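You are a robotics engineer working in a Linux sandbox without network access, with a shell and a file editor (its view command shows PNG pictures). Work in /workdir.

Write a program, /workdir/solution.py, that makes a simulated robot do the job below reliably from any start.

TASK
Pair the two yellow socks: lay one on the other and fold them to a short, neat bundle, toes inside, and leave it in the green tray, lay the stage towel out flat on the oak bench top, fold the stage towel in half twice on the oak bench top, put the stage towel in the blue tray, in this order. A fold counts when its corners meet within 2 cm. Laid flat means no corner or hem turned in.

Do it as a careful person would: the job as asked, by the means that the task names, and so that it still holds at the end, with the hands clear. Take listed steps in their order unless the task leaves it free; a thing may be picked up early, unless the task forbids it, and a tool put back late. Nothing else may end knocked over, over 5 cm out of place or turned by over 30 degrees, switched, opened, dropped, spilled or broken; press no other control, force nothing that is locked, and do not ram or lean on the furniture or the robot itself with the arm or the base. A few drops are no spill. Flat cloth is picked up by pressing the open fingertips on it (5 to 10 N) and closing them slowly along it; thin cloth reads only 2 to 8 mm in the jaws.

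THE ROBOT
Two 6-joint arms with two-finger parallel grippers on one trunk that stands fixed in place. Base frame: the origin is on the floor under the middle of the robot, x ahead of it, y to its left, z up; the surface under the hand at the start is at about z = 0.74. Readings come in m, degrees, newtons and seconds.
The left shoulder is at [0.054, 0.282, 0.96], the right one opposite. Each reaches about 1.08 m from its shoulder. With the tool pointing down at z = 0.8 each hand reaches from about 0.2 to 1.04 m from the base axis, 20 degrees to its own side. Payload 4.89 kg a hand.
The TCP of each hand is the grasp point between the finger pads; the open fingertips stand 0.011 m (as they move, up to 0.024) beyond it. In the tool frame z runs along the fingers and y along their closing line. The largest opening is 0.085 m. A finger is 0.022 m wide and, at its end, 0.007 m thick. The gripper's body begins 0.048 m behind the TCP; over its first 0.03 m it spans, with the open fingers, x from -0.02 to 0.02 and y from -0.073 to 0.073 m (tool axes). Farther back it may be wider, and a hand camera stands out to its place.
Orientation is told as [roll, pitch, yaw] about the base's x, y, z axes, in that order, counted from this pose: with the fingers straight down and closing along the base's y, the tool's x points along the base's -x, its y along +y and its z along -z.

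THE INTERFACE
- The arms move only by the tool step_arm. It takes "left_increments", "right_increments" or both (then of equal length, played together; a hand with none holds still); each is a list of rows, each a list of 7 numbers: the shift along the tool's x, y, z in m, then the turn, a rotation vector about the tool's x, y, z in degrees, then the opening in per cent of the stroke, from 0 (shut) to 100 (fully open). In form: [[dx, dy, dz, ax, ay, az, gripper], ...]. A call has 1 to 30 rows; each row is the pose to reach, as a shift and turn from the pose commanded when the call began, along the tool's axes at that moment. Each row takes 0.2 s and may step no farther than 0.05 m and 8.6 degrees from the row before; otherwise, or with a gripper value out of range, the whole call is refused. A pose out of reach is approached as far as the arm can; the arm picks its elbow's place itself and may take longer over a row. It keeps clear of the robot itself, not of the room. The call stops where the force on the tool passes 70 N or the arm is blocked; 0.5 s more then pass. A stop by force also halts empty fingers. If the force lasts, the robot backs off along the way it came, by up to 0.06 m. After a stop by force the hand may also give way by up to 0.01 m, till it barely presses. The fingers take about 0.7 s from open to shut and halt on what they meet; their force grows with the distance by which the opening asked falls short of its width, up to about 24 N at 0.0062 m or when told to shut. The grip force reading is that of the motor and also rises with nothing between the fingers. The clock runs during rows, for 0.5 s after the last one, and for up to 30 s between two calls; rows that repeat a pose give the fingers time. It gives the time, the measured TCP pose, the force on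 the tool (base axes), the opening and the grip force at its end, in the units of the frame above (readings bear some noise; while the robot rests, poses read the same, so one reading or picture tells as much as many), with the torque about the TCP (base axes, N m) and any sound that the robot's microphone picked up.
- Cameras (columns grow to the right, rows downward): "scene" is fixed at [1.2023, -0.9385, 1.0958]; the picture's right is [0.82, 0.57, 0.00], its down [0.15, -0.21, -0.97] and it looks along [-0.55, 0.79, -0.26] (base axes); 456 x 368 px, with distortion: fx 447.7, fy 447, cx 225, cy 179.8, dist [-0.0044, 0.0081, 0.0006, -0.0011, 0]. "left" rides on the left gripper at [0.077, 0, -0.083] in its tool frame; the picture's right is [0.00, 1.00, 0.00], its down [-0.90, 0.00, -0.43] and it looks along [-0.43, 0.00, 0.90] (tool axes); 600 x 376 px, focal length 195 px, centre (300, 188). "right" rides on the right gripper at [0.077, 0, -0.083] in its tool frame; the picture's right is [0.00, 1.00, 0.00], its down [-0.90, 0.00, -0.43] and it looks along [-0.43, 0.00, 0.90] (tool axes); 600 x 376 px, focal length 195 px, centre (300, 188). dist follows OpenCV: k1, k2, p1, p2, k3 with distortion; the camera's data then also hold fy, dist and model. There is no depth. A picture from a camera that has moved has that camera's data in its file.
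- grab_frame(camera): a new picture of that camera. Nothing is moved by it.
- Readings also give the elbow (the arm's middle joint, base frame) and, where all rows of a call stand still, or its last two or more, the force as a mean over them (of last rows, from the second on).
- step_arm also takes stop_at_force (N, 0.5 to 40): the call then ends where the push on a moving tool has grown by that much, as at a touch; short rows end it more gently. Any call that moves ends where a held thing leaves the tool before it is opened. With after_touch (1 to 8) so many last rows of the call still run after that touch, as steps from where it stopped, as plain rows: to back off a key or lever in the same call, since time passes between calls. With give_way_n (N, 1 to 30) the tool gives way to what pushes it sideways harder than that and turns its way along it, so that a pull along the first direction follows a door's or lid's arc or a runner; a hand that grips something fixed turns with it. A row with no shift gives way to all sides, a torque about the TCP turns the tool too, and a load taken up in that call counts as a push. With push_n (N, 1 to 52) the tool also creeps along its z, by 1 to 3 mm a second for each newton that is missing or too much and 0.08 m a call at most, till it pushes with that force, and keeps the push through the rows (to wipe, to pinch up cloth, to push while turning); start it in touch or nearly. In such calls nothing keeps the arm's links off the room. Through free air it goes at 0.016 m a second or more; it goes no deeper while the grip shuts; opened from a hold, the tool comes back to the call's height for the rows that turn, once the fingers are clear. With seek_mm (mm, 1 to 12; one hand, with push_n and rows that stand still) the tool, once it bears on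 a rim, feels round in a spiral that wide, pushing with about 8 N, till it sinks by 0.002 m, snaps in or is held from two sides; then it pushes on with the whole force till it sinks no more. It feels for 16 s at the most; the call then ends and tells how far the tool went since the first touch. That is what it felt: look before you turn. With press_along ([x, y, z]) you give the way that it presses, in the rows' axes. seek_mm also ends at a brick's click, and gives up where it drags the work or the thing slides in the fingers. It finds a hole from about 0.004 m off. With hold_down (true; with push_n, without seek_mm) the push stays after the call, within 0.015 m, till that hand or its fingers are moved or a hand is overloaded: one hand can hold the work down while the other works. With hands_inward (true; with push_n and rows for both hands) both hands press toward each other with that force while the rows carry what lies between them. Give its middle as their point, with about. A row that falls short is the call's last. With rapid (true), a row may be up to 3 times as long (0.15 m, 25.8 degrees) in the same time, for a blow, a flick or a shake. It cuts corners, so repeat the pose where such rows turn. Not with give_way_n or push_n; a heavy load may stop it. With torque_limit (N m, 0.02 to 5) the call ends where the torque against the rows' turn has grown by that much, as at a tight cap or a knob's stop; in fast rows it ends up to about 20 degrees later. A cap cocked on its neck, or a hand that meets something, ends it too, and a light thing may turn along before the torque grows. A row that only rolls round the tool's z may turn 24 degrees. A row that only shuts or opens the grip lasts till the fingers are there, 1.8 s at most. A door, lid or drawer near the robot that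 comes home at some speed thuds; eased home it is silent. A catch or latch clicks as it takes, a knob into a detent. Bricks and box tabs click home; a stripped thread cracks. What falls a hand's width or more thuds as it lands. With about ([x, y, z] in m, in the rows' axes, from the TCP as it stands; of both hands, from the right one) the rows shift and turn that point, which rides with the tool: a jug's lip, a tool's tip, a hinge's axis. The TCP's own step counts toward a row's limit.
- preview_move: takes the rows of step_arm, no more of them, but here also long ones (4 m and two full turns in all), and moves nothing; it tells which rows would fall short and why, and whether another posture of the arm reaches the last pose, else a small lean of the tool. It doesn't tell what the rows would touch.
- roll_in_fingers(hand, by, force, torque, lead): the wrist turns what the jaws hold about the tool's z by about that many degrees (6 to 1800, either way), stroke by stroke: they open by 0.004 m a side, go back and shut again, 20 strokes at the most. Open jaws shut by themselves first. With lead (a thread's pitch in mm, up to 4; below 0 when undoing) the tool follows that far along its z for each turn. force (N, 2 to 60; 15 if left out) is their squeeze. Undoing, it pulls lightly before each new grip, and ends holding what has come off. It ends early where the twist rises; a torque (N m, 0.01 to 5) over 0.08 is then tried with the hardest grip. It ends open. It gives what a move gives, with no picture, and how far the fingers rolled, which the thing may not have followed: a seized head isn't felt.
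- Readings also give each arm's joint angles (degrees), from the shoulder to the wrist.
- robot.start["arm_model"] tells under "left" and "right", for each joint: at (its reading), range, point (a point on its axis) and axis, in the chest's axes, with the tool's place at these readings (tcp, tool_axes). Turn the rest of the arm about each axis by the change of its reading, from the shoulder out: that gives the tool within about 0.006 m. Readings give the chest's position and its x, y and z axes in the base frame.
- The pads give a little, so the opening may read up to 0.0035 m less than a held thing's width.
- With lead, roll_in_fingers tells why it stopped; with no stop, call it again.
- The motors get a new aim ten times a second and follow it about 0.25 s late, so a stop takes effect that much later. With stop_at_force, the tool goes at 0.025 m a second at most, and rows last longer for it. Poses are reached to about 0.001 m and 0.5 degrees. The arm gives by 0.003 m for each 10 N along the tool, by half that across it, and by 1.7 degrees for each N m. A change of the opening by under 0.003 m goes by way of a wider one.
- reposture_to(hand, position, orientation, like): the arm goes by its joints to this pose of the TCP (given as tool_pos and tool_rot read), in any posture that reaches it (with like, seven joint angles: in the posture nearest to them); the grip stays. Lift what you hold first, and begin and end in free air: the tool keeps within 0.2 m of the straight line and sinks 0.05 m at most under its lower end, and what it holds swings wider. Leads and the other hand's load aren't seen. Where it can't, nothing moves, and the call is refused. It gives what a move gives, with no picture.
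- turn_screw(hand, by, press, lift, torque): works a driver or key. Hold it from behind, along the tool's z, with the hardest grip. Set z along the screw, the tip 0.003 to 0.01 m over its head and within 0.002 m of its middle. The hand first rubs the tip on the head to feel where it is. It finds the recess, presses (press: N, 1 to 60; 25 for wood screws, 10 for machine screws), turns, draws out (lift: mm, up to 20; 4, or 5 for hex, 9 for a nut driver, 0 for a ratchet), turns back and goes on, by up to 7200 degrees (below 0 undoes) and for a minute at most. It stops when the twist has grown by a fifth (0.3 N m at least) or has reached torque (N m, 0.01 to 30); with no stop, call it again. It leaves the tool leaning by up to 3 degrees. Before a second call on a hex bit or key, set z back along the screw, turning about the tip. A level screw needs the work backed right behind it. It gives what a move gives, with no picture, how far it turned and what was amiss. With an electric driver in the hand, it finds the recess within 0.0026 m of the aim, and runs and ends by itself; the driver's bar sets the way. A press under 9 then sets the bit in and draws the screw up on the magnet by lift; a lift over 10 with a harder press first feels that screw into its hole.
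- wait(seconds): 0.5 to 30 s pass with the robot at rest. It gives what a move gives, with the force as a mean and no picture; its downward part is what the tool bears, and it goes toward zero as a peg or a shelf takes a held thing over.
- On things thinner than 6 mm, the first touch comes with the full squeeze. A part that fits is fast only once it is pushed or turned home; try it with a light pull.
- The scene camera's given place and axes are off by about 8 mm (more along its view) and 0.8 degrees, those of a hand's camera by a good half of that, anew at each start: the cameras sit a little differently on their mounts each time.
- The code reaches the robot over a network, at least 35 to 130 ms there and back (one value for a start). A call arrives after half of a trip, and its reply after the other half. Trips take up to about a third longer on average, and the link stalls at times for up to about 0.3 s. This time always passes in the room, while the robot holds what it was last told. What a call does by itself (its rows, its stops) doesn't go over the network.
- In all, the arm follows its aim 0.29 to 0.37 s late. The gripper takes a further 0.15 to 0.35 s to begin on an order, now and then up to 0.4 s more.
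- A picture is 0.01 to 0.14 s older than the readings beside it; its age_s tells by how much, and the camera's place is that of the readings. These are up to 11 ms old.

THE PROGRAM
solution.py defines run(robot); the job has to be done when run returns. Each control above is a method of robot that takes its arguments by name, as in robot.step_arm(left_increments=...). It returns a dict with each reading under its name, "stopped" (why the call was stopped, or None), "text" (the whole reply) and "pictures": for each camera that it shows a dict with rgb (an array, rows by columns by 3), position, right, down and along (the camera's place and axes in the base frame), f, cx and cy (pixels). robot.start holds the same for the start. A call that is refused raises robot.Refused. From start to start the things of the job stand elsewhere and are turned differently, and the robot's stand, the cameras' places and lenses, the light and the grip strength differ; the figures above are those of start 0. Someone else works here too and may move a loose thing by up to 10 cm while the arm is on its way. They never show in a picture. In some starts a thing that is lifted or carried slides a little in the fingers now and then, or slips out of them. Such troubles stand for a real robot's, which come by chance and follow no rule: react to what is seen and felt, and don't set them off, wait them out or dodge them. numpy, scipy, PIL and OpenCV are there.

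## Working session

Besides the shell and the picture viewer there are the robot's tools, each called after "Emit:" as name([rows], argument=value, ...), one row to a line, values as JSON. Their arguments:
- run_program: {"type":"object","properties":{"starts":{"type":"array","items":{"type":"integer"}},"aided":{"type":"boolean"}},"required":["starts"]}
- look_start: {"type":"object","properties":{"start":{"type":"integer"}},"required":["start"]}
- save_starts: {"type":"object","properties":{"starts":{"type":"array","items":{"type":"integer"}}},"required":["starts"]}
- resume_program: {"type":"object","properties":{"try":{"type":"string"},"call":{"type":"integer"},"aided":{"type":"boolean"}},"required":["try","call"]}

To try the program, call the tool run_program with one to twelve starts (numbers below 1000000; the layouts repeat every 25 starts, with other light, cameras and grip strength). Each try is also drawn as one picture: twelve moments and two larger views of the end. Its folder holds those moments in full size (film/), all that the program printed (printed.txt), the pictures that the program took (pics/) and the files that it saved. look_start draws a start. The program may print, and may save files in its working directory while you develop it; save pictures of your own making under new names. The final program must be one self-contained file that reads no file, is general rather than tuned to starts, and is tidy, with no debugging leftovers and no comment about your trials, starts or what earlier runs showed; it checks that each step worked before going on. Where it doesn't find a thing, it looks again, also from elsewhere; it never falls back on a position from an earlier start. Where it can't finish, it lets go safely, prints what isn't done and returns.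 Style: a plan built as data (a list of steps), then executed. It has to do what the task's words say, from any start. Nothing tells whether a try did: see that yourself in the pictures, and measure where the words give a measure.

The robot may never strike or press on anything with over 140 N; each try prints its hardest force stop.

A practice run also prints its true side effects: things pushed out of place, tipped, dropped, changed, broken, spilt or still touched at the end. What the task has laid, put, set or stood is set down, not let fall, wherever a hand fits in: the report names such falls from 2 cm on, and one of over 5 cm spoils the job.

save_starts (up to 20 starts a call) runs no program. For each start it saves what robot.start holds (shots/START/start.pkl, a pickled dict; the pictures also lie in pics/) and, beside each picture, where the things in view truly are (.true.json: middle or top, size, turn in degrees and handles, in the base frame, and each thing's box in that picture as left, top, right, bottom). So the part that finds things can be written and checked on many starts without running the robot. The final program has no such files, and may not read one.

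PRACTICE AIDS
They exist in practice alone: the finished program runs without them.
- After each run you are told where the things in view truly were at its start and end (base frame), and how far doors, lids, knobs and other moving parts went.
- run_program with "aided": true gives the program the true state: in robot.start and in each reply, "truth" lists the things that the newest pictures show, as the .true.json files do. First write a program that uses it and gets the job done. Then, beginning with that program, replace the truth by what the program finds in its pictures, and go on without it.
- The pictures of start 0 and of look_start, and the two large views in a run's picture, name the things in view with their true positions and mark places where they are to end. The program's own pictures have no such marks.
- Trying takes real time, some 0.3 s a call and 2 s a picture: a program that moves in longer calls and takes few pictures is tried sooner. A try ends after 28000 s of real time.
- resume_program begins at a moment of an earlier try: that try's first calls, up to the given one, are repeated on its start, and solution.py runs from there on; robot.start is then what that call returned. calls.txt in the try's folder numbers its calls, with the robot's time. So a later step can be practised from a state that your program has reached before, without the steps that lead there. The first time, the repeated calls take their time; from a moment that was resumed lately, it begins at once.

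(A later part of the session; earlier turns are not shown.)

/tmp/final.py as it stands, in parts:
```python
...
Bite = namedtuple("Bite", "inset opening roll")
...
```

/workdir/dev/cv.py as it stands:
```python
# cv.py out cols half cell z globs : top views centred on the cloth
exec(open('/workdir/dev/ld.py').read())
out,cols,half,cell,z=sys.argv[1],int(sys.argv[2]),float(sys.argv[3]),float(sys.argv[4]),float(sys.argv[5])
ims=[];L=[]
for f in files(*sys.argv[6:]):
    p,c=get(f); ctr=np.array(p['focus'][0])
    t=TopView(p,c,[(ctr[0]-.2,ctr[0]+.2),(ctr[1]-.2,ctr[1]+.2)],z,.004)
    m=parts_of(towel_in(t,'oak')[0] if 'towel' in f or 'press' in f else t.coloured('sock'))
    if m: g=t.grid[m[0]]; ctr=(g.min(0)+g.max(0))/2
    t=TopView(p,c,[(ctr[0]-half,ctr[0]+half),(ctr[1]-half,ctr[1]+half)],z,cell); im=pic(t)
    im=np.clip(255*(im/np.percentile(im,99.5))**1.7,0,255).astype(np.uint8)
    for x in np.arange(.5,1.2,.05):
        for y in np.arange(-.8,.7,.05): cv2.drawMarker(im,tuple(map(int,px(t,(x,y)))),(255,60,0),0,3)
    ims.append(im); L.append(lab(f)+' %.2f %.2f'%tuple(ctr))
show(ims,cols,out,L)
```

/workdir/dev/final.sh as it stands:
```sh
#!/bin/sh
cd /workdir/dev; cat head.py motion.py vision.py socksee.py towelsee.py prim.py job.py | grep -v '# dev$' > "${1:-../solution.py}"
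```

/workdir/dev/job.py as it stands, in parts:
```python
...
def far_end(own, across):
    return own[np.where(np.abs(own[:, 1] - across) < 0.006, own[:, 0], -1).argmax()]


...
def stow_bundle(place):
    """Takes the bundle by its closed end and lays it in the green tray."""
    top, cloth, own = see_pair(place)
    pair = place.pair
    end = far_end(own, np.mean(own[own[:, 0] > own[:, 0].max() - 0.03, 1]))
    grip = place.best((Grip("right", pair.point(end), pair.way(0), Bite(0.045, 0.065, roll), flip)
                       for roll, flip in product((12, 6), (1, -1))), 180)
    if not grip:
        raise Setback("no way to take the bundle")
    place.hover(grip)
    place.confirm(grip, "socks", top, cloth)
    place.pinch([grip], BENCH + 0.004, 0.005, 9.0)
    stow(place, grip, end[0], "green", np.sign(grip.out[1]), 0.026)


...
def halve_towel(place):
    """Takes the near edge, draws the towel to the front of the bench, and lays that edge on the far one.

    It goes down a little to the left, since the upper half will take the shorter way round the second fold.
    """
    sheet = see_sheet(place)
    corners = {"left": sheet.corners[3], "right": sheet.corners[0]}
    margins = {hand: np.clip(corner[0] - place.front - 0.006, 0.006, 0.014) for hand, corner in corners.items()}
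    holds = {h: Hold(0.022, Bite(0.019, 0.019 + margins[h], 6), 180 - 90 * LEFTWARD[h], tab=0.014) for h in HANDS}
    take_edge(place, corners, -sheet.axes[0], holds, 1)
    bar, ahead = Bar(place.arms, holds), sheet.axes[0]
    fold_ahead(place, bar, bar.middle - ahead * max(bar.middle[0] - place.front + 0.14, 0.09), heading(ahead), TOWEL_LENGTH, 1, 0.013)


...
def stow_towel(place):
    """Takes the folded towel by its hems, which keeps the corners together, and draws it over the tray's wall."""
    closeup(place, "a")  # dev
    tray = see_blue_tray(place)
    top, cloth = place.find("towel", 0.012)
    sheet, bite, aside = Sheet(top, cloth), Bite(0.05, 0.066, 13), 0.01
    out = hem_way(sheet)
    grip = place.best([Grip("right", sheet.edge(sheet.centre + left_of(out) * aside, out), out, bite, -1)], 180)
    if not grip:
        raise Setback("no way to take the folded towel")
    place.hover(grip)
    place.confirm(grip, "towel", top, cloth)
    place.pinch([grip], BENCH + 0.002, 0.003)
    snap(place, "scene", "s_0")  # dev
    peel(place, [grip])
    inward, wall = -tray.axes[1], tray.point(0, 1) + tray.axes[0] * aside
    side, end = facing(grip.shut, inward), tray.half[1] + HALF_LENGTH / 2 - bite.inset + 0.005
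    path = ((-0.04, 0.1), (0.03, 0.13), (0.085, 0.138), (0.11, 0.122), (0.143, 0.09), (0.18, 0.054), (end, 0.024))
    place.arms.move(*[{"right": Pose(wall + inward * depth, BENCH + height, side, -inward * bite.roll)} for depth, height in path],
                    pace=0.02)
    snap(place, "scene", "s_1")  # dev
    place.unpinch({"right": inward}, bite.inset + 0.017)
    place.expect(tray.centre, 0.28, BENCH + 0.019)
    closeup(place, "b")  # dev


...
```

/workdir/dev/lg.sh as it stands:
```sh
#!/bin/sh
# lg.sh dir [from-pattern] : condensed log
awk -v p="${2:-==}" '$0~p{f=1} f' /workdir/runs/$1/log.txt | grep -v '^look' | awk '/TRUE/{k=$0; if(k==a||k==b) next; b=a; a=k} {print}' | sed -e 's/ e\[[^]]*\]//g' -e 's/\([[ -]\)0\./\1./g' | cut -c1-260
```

View /workdir/view/b.png

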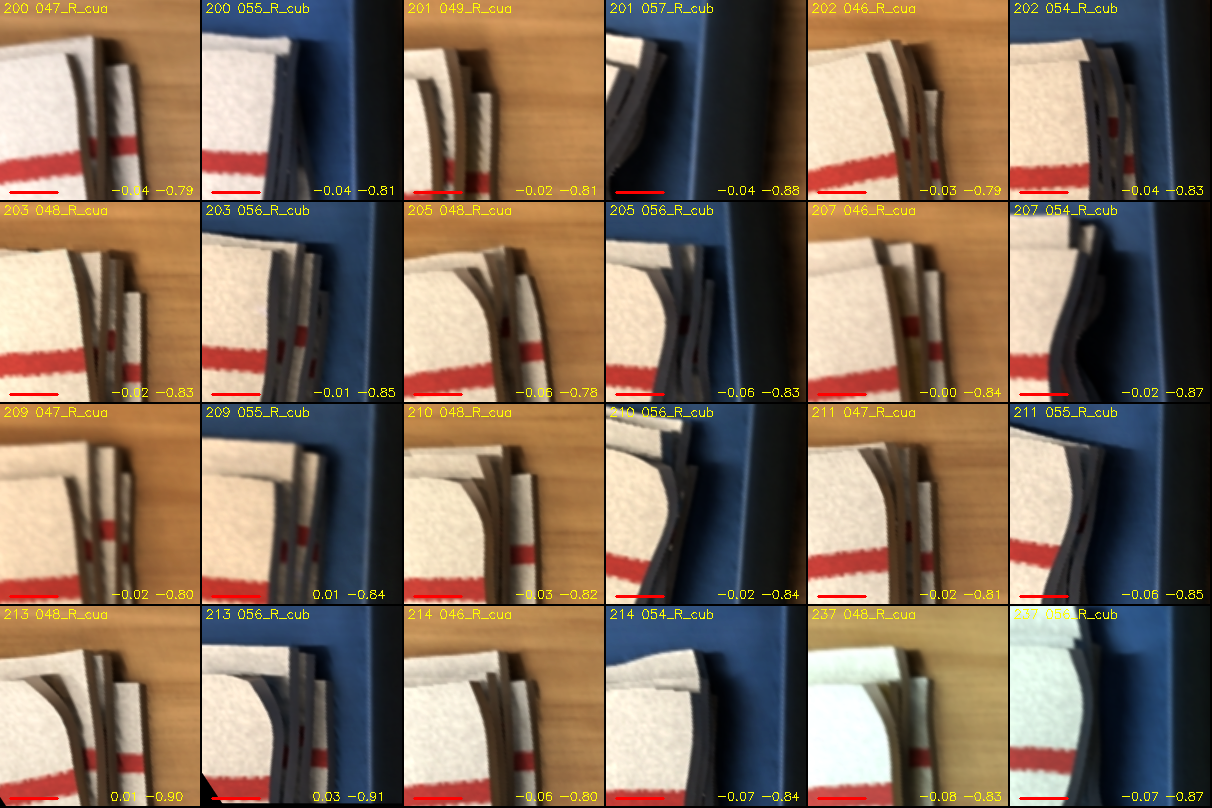

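View /workdir/view/a.png

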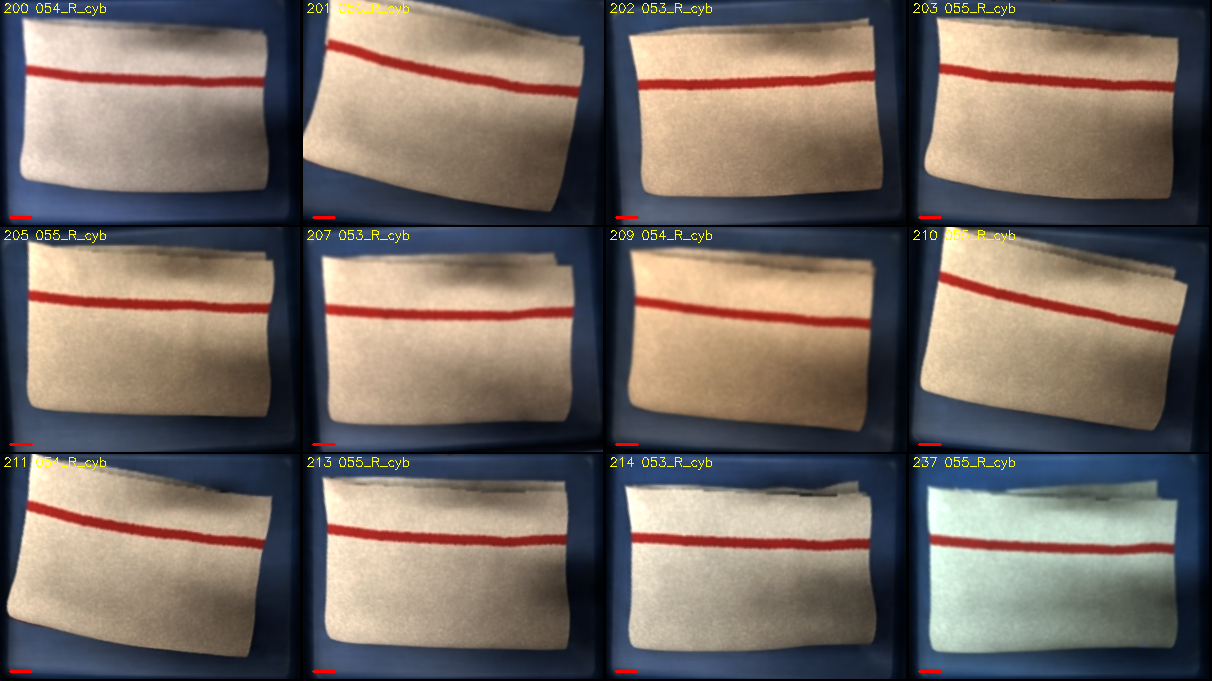

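View /workdir/view/c.png

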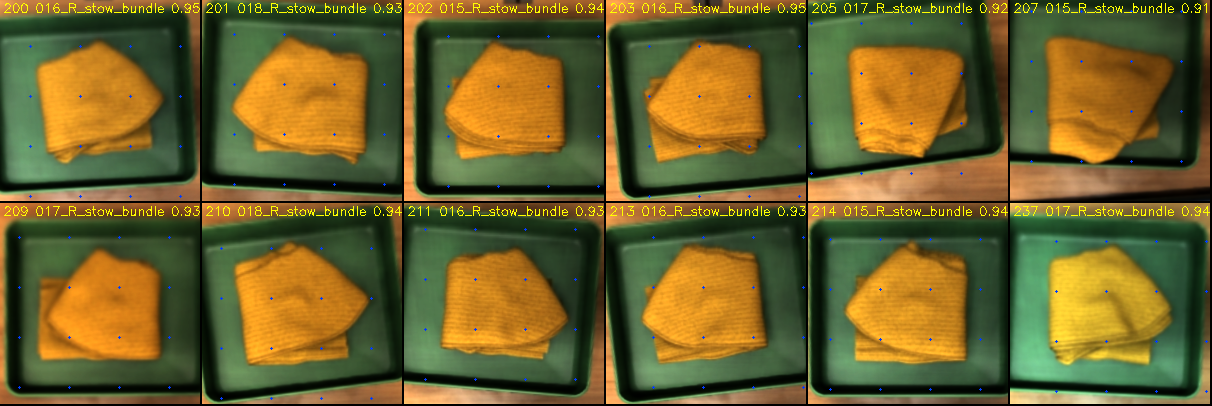

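```bash
cd /workdir/dev; python3 cv.py a 4 .15 .001 .755 '048_start20[57]:fold_toes,fold_heels,stow_bundle@0,stow_bundle' '048_start200:fold_toes,fold_heels,stow_bundle@0,stow_bundle'; for s in 205 207 200; do ./lg.sh 048_start$s '== fold_toes' | awk '/== draw_basket/{exit} {print}' | sed 's/l: \[.55[^r]*r:/r:/' | cut -c1-150; echo; done
```

```text
== fold_toes
[54.8 +10] n10   r: [.854, .064, .86] s213 l[10.0, -3.0] F[.0, -.8, .0] gap 55.7
confirm .011 .013
[56.5 +10] n4   r: [.854, .064, .745] s213 l[7.0, -5.0] F[1.0, .0, .3] gap 55.7
[59.4 +63] n11 {'push_n': 7.0}  r: [.864, .048, .745] s213 l[7.0, -5.0] F[-.6, .9, 6.0] gap 4.3
[60.6 +33] n2   r: [.864, .048, .757] s213 l[7.0, -5.0] F[.1, .1, .2] gap 4.3
[64.1 +85] n14   r: [.962, -.197, .756] s190 l[3.0, 1.0] F[.0, .3, -1.0] gap 4.3
[67.9 +68] n14   r: [.97, -.242, .827] s190 l[4.0, 1.0] F[.8, -.6, -1.0] gap 45.5
[70.0 +7] n6   r: [.936, -.15, .96] s180 l[8.0, 3.0] F[.7, .4, -.1] gap .1
find socks [.948, -.138] .32 area .02 cut .0
pair [.0, .004] [.0, -.047] [.237, .065] .02
VERDICT fold the toes in good
== fold_heels
pair [.0, .0] [.0, -.047] [.237, .065] .02
draw .0
[71.7 +5] n4   r: [.981, -.072, .86] s188 l[24.0, -8.0] F[.5, -.2, -.3] gap 60.3
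confirm .019 .013
[73.4 +12] n4   r: [.981, -.072, .747] s188 l[22.0, -9.0] F[.4, -.6, .9] gap 60.7
[76.4 +81] n11 {'push_n': 7.0}  r: [.984, -.093, .747] s188 l[22.0, -9.0] F[.1, .7, 7.8] gap 6.9
[77.5 +28] n2   r: [.984, -.093, .759] s188 l[22.0, -9.0] F[.7, -.1, -1.0] gap 6.9
[80.2 +71] n10   r: [.953, -.241, .768] s163 l[.0, .0] F[.0, .7, 2.0] gap 6.9
[83.8 +66] n14   r: [.941, -.284, .838] s163 l[.0, .0] F[.0, -.2, .7] gap 53.8
[85.5 +3] n5   r: [.964, -.209, .92] s180 l[9.0, 2.0] F[-.6, -.4, .4] gap .0
find socks [.961, -.202] .28 area .012 cut .0
pair [-.007, .005] [.0, -.048] [.129, .072] .012
VERDICT fold the socks to a bundle good
== stow_bundle
pair [-.0, .0] [.0, -.048] [.129, .072] .012
[87.2 +8] n4   r: [.961, -.178, .86] s168 l[11.0, -13.0] F[-.5, .5, .3] gap 65.5
confirm .02 .013
[88.9 +20] n4   r: [.961, -.178, .747] s168 l[9.0, -14.0] F[-.7, .3, 1.3] gap 65.5
[92.5 +186] n11 {'push_n': 9.0}  r: [.956, -.201, .747] s168 l[8.0, -14.0] F[.0, 1.9, 11.2] gap 10.4
[93.6 +59] n2   r: [.956, -.201, .759] s168 l[8.0, -14.0] F[-.1, .7, 2.8] gap 10.0
[96.8 +124] n12   r: [.912, -.212, .893] s188 l[.0, .0] F[.3, -.1, -.9] gap 9.6
box again green [[-.002, -.001], [.003, -.002]]
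[101.9 +201] n21   r: [.939, -.416, .771] s188 l[.0, .0] F[-.4, -.4, .7] gap 9.6
[104.0 +92] n3   r: [.939, -.417, .771] s188 l[-.0, -.0] F[-.0, -.2, .5] gap 11.0
[106.7 +61] n10   r: [.936, -.394, .841] s188 l[-.0, -.0] F[-.8, .9, -.7] gap 62.3
[108.3 +3] n4   r: [.953, -.429, .92] s180 l[2.0, -.0] F[-.4, -.1, .7] gap .0
find socks [.941, -.43] .28 area .01 cut .0
bundle [.106, .112] -.006
VERDICT put the bundle in the green tray good

== fold_toes
[49.7 +10] n10   r: [.876, -.022, .86] s202 l[3.0, -3.0] F[-.4, .1, .1] gap 55.7
confirm .021 .013
[51.2 +12] n4   r: [.876, -.022, .745] s202 l[1.0, -4.0] F[-.4, -.3, -1.1] gap 55.7
[54.7 +77] n11 {'push_n': 7.0}  r: [.884, -.04, .745] s202 l[1.0, -4.0] F[.1, 1.6, 6.0] gap 4.5
[55.8 +29] n2   r: [.884, -.04, .757] s202 l[1.0, -4.0] F[.4, -.5, .3] gap 4.5
[59.3 +78] n14   r: [.932, -.3, .756] s179 l[.0, .0] F[.0, .7, .0] gap 4.0
[62.8 +66] n14   r: [.932, -.346, .825] s179 l[.0, -.0] F[.3, -.7, .5] gap 45.5
[64.7 +5] n6   r: [.936, -.243, .96] s180 l[4.0, 1.0] F[-.2, -.6, .3] gap .0
find socks [.929, -.239] .32 area .023 cut .0
pair [.005, .008] [.0, -.049] [.244, .072] .023
VERDICT fold the toes in good
== fold_heels
pair [-.0, -.0] [.0, -.049] [.244, .072] .023
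draw .02
[66.4 +6] n4   r: [.975, -.169, .86] s177 l[15.0, -12.0] F[-.7, .7, .4] gap 61.2
confirm .012 .013
[68.0 +12] n4   r: [.975, -.169, .747] s177 l[12.0, -13.0] F[-.1, .9, .2] gap 61.2
[70.8 +86] n11 {'push_n': 7.0}  r: [.974, -.19, .747] s177 l[12.0, -13.0] F[1.0, 2.3, 6.0] gap 7.1
[71.9 +30] n2   r: [.974, -.19, .759] s177 l[12.0, -13.0] F[.3, -.2, .5] gap 6.6
[73.0 +22] n2   r: [.985, -.168, .758] s177 l[14.0, -12.0] F[.0, .5, .1] gap 6.6
[75.8 +86] n10   r: [.92, -.317, .768] s152 l[.0, .0] F[-.4, -.2, -.2] gap 6.6
[79.3 +79] n14   r: [.898, -.357, .838] s152 l[.0, .0] F[.8, .0, -.1] gap 54.4
[81.4 +6] n6   r: [.948, -.283, .92] s180 l[3.0, .0] F[.1, .7, .2] gap .0
find socks [.935, -.28] .28 area .013 cut .0
pair [.006, .007] [.0, -.052] [.133, .074] .013
VERDICT fold the socks to a bundle good
== stow_bundle
pair [-.0, .0] [.0, -.052] [.133, .074] .013
[83.2 +7] n5   r: [.94, -.26, .86] s157 l[1.0, -12.0] F[.0, -.7, -.2] gap 64.7
confirm .019 .013
[84.8 +21] n4   r: [.94, -.26, .747] s157 l[-2.0, -12.0] F[.8, -.3, .5] gap 64.7
[88.2 +157] n11 {'push_n': 9.0}  r: [.932, -.281, .747] s157 l[-2.0, -12.0] F[1.9, 2.1, 10.4] gap 12.4
[89.3 +50] n2   r: [.932, -.281, .759] s157 l[-2.0, -12.0] F[.2, .7, 3.1] gap 11.5
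[92.2 +118] n11   r: [.934, -.298, .897] s178 l[.0, .0] F[-.2, .5, -.8] gap 11.5
box again green [[.001, .0], [.002, -.003]]
[97.2 +197] n21   r: [.925, -.5, .771] s178 l[.0, .0] F[-.5, -.5, 1.7] gap 11.5
[98.7 +41] n3   r: [.924, -.501, .77] s178 l[.0, -.0] F[.2, .2, .6] gap 18.8
[101.4 +59] n10   r: [.925, -.479, .84] s178 l[.0, -.0] F[.5, .5, -.5] gap 62.3
[103.5 +6] n4   r: [.947, -.515, .92] s180 l[2.0, -.0] F[-.2, .6, .5] gap .1
find socks [.925, -.516] .28 area .011 cut .0
bundle [.116, .124] -.005
VERDICT put the bundle in the green tray good

== fold_toes
[52.0 +10] n13   l: [.979, .136, .86] s143 l[10.0, -12.0] F[-.1, -.2, 1.1] gap 55.8 r: [.55, -.444, 1.05] s180 l[.0, .0] F[-.7, -1.2, -.3] gap .0
confirm .041 .013
[53.6 +11] n4   l: [.979, .136, .745] s143 l[8.0, -11.0] F[-.9, -.1, .4] gap 55.8
[56.5 +64] n11 {'push_n': 7.0}  l: [.967, .12, .745] s143 l[8.0, -11.0] F[1.2, 1.6, 6.3] gap 4.5
[57.9 +34] n2   l: [.967, .12, .757] s143 l[8.0, -11.0] F[-1.1, .4, -.3] gap 4.5
[61.4 +87] n14   l: [.854, -.119, .756] s166 l[8.0, -6.0] F[.8, -1.0, -.1] gap 4.5
[64.9 +61] n14   l: [.843, -.163, .826] s166 l[13.0, -9.0] F[-.6, .5, .6] gap 46.2
[69.1 +8] n17   r: [.879, -.069, .96] s180 l[4.0, 2.0] F[.4, -.7, -.3] gap .0
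find socks [.872, -.061] .32 area .02 cut .0
pair [.004, .003] [.0, -.045] [.242, .07] .02
VERDICT fold the toes in good
== fold_heels
pair [.0, .0] [.0, -.045] [.242, .07] .02
draw .0
[70.9 +8] n5   r: [.839, .024, .86] s168 l[6.0, -11.0] F[-.1, .3, .4] gap 60.5
confirm .029 .013
[72.5 +13] n4   r: [.839, .024, .747] s168 l[3.0, -13.0] F[.0, .0, -.1] gap 60.5
[75.4 +92] n11 {'push_n': 7.0}  r: [.835, .003, .747] s168 l[3.0, -13.0] F[-.3, 1.4, 7.8] gap 7.8
[76.5 +44] n2   r: [.835, .003, .759] s168 l[3.0, -13.0] F[-.1, .0, .6] gap 7.3
[79.3 +81] n10   r: [.859, -.159, .768] s193 l[.0, .0] F[.4, .4, .2] gap 7.3
[82.8 +78] n14   r: [.869, -.203, .838] s193 l[-.0, .0] F[.0, -.1, -1.1] gap 54.2
[84.5 +6] n5   r: [.885, -.12, .92] s180 l[.0, .0] F[.5, -.3, .3] gap .0
find socks [.853, -.12] .28 area .011 cut .0
pair [-.009, .004] [.0, -.046] [.126, .069] .011
VERDICT fold the socks to a bundle good
== stow_bundle
pair [.0, -.0] [.0, -.046] [.126, .069] .011
[85.9 +6] n3   r: [.857, -.096, .86] s188 l[2.0, -12.0] F[.1, -.2, .3] gap 65.1
confirm .01 .011
[87.5 +20] n4   r: [.857, -.096, .747] s188 l[2.0, -12.0] F[.3, .2, .1] gap 65.1
[90.7 +138] n11 {'push_n': 9.0}  r: [.86, -.119, .747] s188 l[2.0, -12.0] F[-.8, 2.9, 12.1] gap 14.0
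[91.8 +54] n2   r: [.86, -.119, .759] s188 l[2.0, -12.0] F[-.1, .3, 4.1] gap 13.2
[94.6 +114] n10   r: [.927, -.143, .895] s183 l[4.0, 1.0] F[-.4, -.3, -.4] gap 12.5
box again green [[.002, .001], [.003, -.001]]
[99.6 +209] n21   r: [.939, -.347, .771] s183 l[.0, .0] F[-.5, -.5, 1.7] gap 12.7
[101.3 +64] n3   r: [.938, -.347, .771] s183 l[.0, .0] F[-.3, .0, .6] gap 19.8
[104.0 +76] n10   r: [.937, -.326, .841] s183 l[.0, .0] F[-.3, -.2, -.3] gap 62.4
[106.2 +4] n4   r: [.952, -.363, .92] s180 l[2.0, .0] F[.4, -.4, .6] gap .0
find socks [.94, -.361] .28 area .01 cut .0
bundle [.109, .118] -.021
VERDICT put the bundle in the green tray good
```

View /workdir/view/a.png

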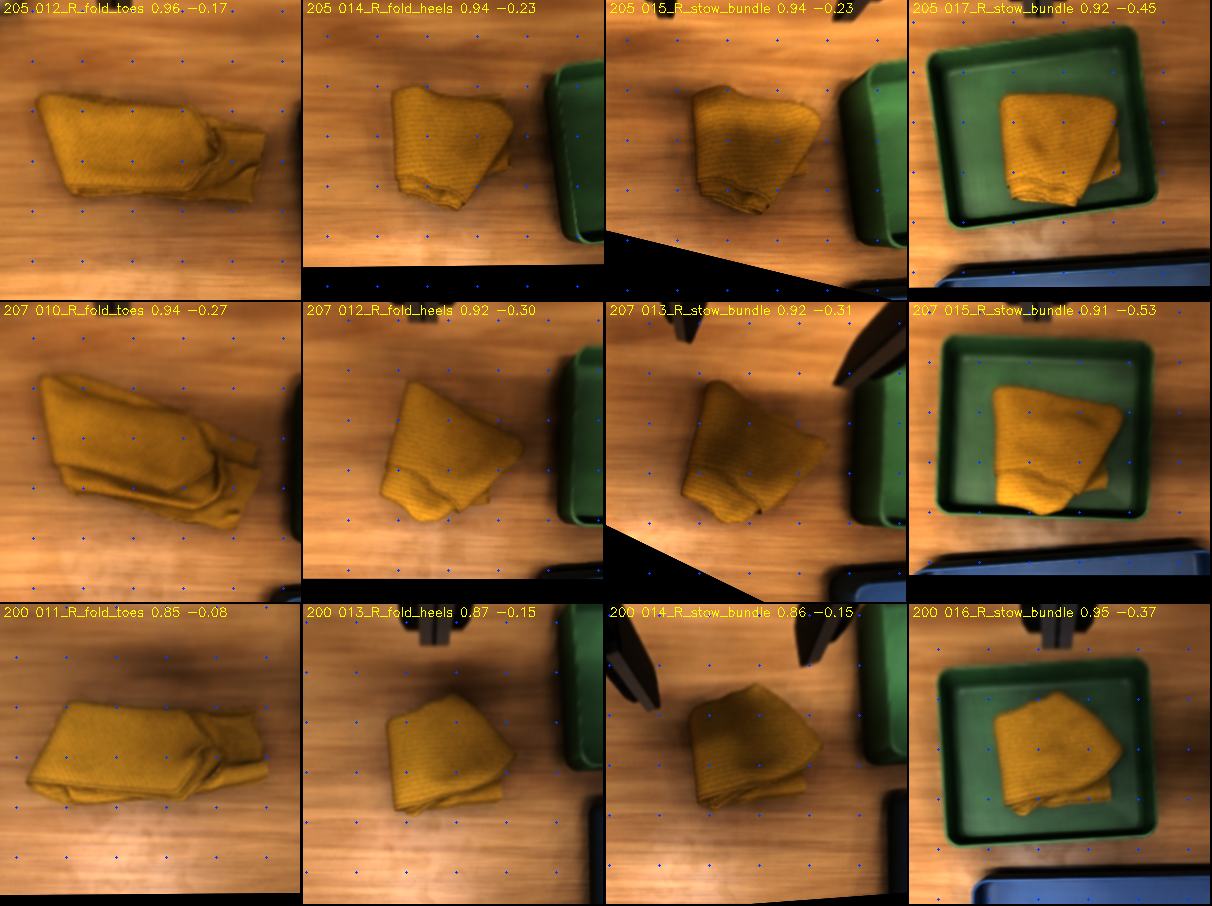

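```bash
cd /workdir/dev; for d in ../runs/048_start*; do echo "${d##*start} $(grep -h '^stacked' $d/log.txt | tr '\n' ' ') $(grep -h '^RESULT' $d/log.txt | tr '\n' ' ' | sed "s/'//g;s/0\././g") $(awk '/== stow_towel/{f=1} f&&/push_n/{print $NF}' $d/log.txt)"; done; python3 cv.py a 4 .16 .0011 .758 '048_start201:stow_towel' '048_start21[01]:stow_towel' '048_start237:stow_towel' '048_start20[12]:clear_towel,quarter_towel@0' ; python3 cv.py c 6 .25 .0025 .744 '048_start*:spread_towel'
```

```text
200 stacked 0.984  RESULT 1 {left: [.014, -.012, .012], right: [.014, -.003, -.002]} RESULT 2 {left: [.039, -.014, .006], right: [.034, -.002, .008]}  13.6
201 stacked 1.068  RESULT 1 {left: [.019, -.008, .012], right: [.014, -.009, .0]} RESULT 2 {left: [.039, -.011, .008], right: [.034, -.005, .014]}  9.4
202 stacked 1.023  RESULT 1 {left: [.022, -.005, .014], right: [.014, -.002, .001]} RESULT 2 {left: [.039, -.01, .004], right: [.034, -.006, .011]}  20.1
203 stacked 0.993  RESULT 1 {left: [.015, -.003, .014], right: [.014, -.001, -.003]} RESULT 2 {left: [.039, -.011, .005], right: [.034, .003, .008]}  14.8
205 stacked 1.026  RESULT 1 {left: [.016, -.01, .01], right: [.014, -.007, -.004]} RESULT 2 {left: [.039, -.009, .005], right: [.034, -.004, .012]}  12.9
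207 stacked 1.157  RESULT 1 {left: [.015, -.001, .012], right: [.018, -.002, -.001]} RESULT 2 {left: [.039, -.008, -.001], right: [.034, -.002, .01]}  12.6
209 stacked 0.99  RESULT 1 {left: [.014, .0, .01], right: [.014, -.003, -.001]} RESULT 2 {left: [.039, -.005, .006], right: [.034, -.0, .009]}  16.5
210 stacked 1.084  RESULT 1 {left: [.017, -.004, .012], right: [.016, -.003, -.001]} RESULT 2 {left: [.039, -.009, .001], right: [.034, -.004, .013]}  10.9
211 stacked 1.005  RESULT 1 {left: [.016, -.002, .01], right: [.014, -.001, -.001]} RESULT 2 {left: [.039, -.008, .005], right: [.034, -.002, .008]}  11.8
213 stacked 1.035  RESULT 1 {left: [.018, -.007, .014], right: [.014, .001, -.002]} RESULT 2 {left: [.039, -.013, .004], right: [.034, -.008, .011]}  14.0
214 stacked 1.033  RESULT 1 {left: [.015, -.006, .01], right: [.014, -.002, -.003]} RESULT 2 {left: [.039, -.013, .004], right: [.034, -.003, .011]}  12.0
237 stacked 0.993  RESULT 1 {left: [.014, -.004, .01], right: [.014, -.003, -.001]} RESULT 2 {left: [.039, -.018, .004], right: [.034, -.0, .016]}  10.1
```

View /workdir/view/a.png

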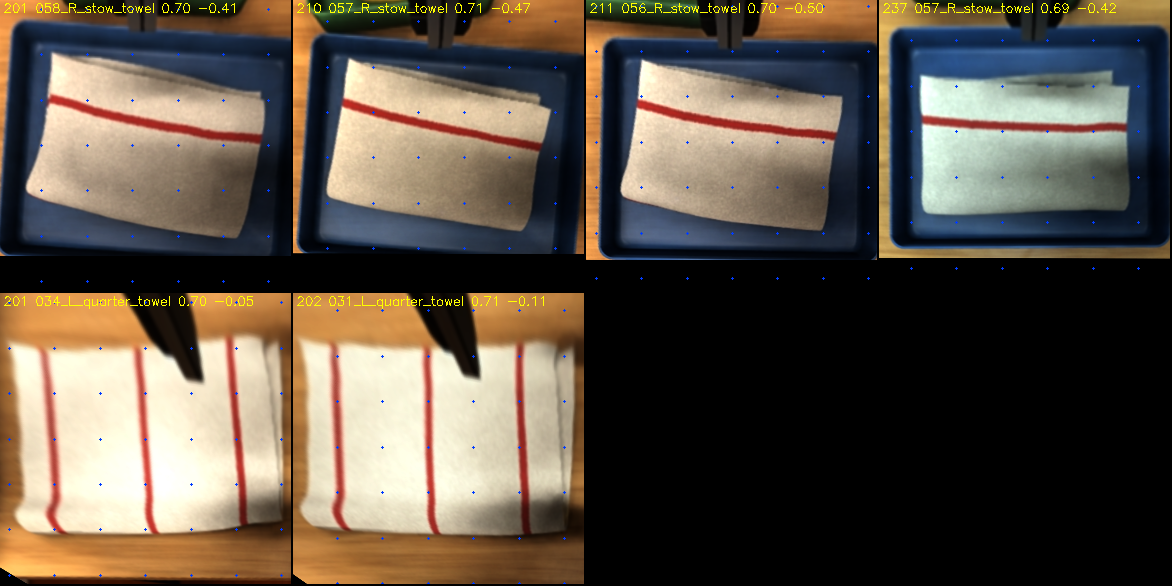

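View /workdir/view/c.png

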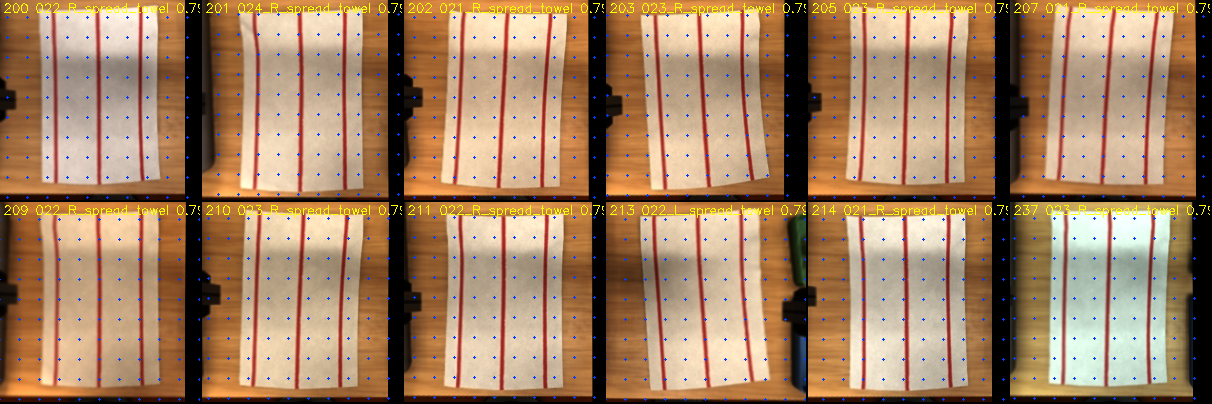

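```bash
cd /workdir/dev; for f in job prim socksee towelsee head motion vision; do cp $f.py old/${f}_048.py; done
python3 - <<'E'
def sub(f,a,b):
    s=open(f).read(); assert s.count(a)==1,(f,a,s.count(a)); open(f,'w').write(s.replace(a,b))
J='job.py'
sub(J,'TOWEL_LENGTH, 1, 0.013)','TOWEL_LENGTH, 1, 0.011)')
sub(J,'Bite(0.05, 0.066, 13), 0.01\n','Bite(0.058, 0.074, 12), 0.005\n')
sub(J,'''    end = far_end(own, np.mean(own[own[:, 0] > own[:, 0].max() - 0.03, 1]))''','''    end = far_end(own, (own[:, 1].min() + own[:, 1].max()) / 2)''')
E
./final.sh /tmp/final.py; awk 'length>120{print FNR": "$0}' /tmp/final.py; grep -n "#" /tmp/final.py | grep -v -- "-----"
```

```text
450:     fit = least_squares(misses, np.zeros(3), lambda p: np.transpose([(misses(p + d) - misses(p - d)) / 0.001 for d in np.eye(3) * 0.0005]),
522:             score = (share(cloth, near & (depth > 0) & (depth < 0.01)) * share(ground, near & (depth < 0) & (depth > -0.01))) ** 2
586:     points += [[x, y, -0.068 + 0.45 * max(x - 0.077, 0)] for x in np.arange(0.03, 0.101, 0.007) for y in (-0.022, 0, 0.022)]
602:         start = Pose(edge + out * (bite.opening / 2 - bite.inset), BENCH, wrist_side(hand, edge, heading(out) + 90 * flip),
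709:         both = close.seen & (top.at(top.seen, close.grid) > 0.99) & (np.linalg.norm(close.grid - grip.edge, axis=-1) < 0.065)
760:                   {**each(sweep + 0.004, rise + 0.012, opening + 0.026), "rows": 3}, {"rows": 2}, each(sweep + 0.005, 0.07, opening + 0.026))
767:         self.arms.move({**wide, "rows": 5}, {"rows": 2}, {h: pose.but(z=pose.z + 0.07) for h, pose in wide.items()}, pace=0.025)
777:         arms.move({hand: shut.but(z=there.z)}, {hand: there}, {"rows": 1}, {hand: there.but(gap=0.06), "rows": 3}, {"rows": 3},
785:             box.clearance(hand_skin(in_reach(hand, p.but(xy=p.xy + s)))) for box in self.boxes.values() for s in (0, shift))))
786:         self.arms.move(*self.rise(), {hand: pose.but(z=0.86), other: self.parked(other)}, {hand: pose.but(z=floor + 0.03)},
862:             place.arms.move({hand: pose.but(xy=(min(pose.xy[0], 0.78), pose.xy[1]), z=BENCH + height - 0.1)}, {"rows": 1})
886:     arms.move({"left": held.but(z=0.86, gap=0.045)}, {"left": held.but(gap=0.045), "pace": 0.02}, {"left": held, "rows": 5}, {"rows": 2})
1019:     place.arms.move(*[{hand: pose.but(z=pose.z + 0.3 * dist(start.xy, goal.xy) * lift)} for pose, lift in arc], pace=0.03)
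1080:     turn_over(place, hand, Pose(pair.point((0.04 + draw, 0)), BENCH + 0.028, facing(held, pair.way(175))), pair.way(175), 0.028)
1189:     arms.move(*place.rise(), {"left": grips[0].open.but(z=0.87), "right": arms.pose["right"].but(side=grips[1].open.side)})
1199:     middle, turn = (arms.pose["left"].xy + arms.pose["right"].xy) / 2, heading(arms.pose["left"].xy - arms.pose["right"].xy)
1235:         corners[hand] = np.array(sharpened(outline, outline[(outline @ (out + across * LEFTWARD[hand])).argmax()]), float)
1243:         grips = [place.best((Grip(h, corners[h] + across * LEFTWARD[h] * hold.beside, out, hold.bite, flip, across * hold.lean)
1250:     place.arms.move(*place.rise(), {g.hand: g.open.but(xy=g.open.xy + (0, 0.13 * LEFTWARD[g.hand]), z=0.9) for g in grips},
1265:     arms.move({grip.hand: low[grip.hand].but(xy=low[grip.hand].xy - grip.out * 0.035, z=BENCH + 0.065) for grip in grips},
1287:         return {h: Pose(middle + leftward * LEFTWARD[h] * self.width / 2, BENCH + height, self.sides[h] + turn, -leftward * hold.lean)
1292:     """Draws the held edge back to that spot, sees how far the opposite edge has followed, and lays the one on the other.
1298:                 for along, height in ((0.1, 0.14), (0, 0.12), (0, 0.12), (0.12, 0.2), (0.26, 0.31), (0.26, 0.31))], pace=0.025)
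1308:         peak = {h: pose.but(xy=(hands[h] + pose.xy) / 2, z=BENCH + 0.46 * dist(hands[h], pose.xy)) for h, pose in goal.items()}
1309:         arms.move(*[{h: peak[h].toward(goal[h], t).but(z=peak[h].toward(goal[h], t * t).z) for h in HANDS} for t in stretch],
1327:     fold_ahead(place, bar, bar.middle - ahead * max(bar.middle[0] - place.front + 0.14, 0.09), heading(ahead), TOWEL_LENGTH, 1, 0.011)
1370:     """The way from the middle of the folded towel to its four hems, which point ahead at first and later to the right."""
1384:     start = in_reach("right", start, left_of(hem_way(sheet)) * np.sign(left_of(hem_way(sheet)) @ (start.xy - ARM_BASE["right"])))
1415:     place.arms.move(*[{"right": Pose(wall + inward * depth, BENCH + height, side, -inward * bite.roll)} for depth, height in path],
627:    # looking
713:    # handling
1114:# How a hand takes an edge: how far beside the corner, with which bite, on which side its camera is, the usual
1115:# length of the tab that then sticks out of the fingers, and its lean along the edge.
1427:# A step that is broken off is tried again; one that got through but fails its check, only if it is repeatable.
1428:# A step that builds on the last one first checks that one again, and goes back to it if need be.
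```

```bash
cd /workdir/dev; cat final.sh; ls; wc -l /tmp/final.py ../solution.py; awk 'length>120' /tmp/final.py | wc -l
```

```text
#!/bin/sh
cd /workdir/dev; cat head.py motion.py vision.py socksee.py towelsee.py prim.py job.py | grep -v '# dev$' > "${1:-../solution.py}"
a.py
b.py
c1.py
cal.py
common.py
crop.py
cu.py
cv.py
cz.py
devkit.py
e1.py
e10.py
e11.py
e2.py
e3.py
e4.py
e5.py
e6.py
e7.py
e8.py
e9.py
ev.py
ex.py
final.sh
fl.sh
head.py
job.py
last.sh
lay.py
ld.py
lg.sh
lib0.py
lint.py
mk.sh
mont.py
motion.py
o.py
old
pk.py
prim.py
queue.txt
raw.py
rw.py
socksee.py
stub.py
sv.py
t1.py
t10.py
t11.py
t12.py
t13.py
t14.py
t15.py
t16.py
t17.py
t2.py
t20.py
t3.py
t4.py
t5.py
t6.py
t7.py
t8.py
t9.py
towelsee.py
tv.py
tv2.py
vision.py
x1.py
x2.py
x3.py
x4.py
x5.py
x6.py
x7.py
xp.py
xs.py
zm.py
  1475 /tmp/final.py
  1561 ../solution.py
  3036 total
29
```

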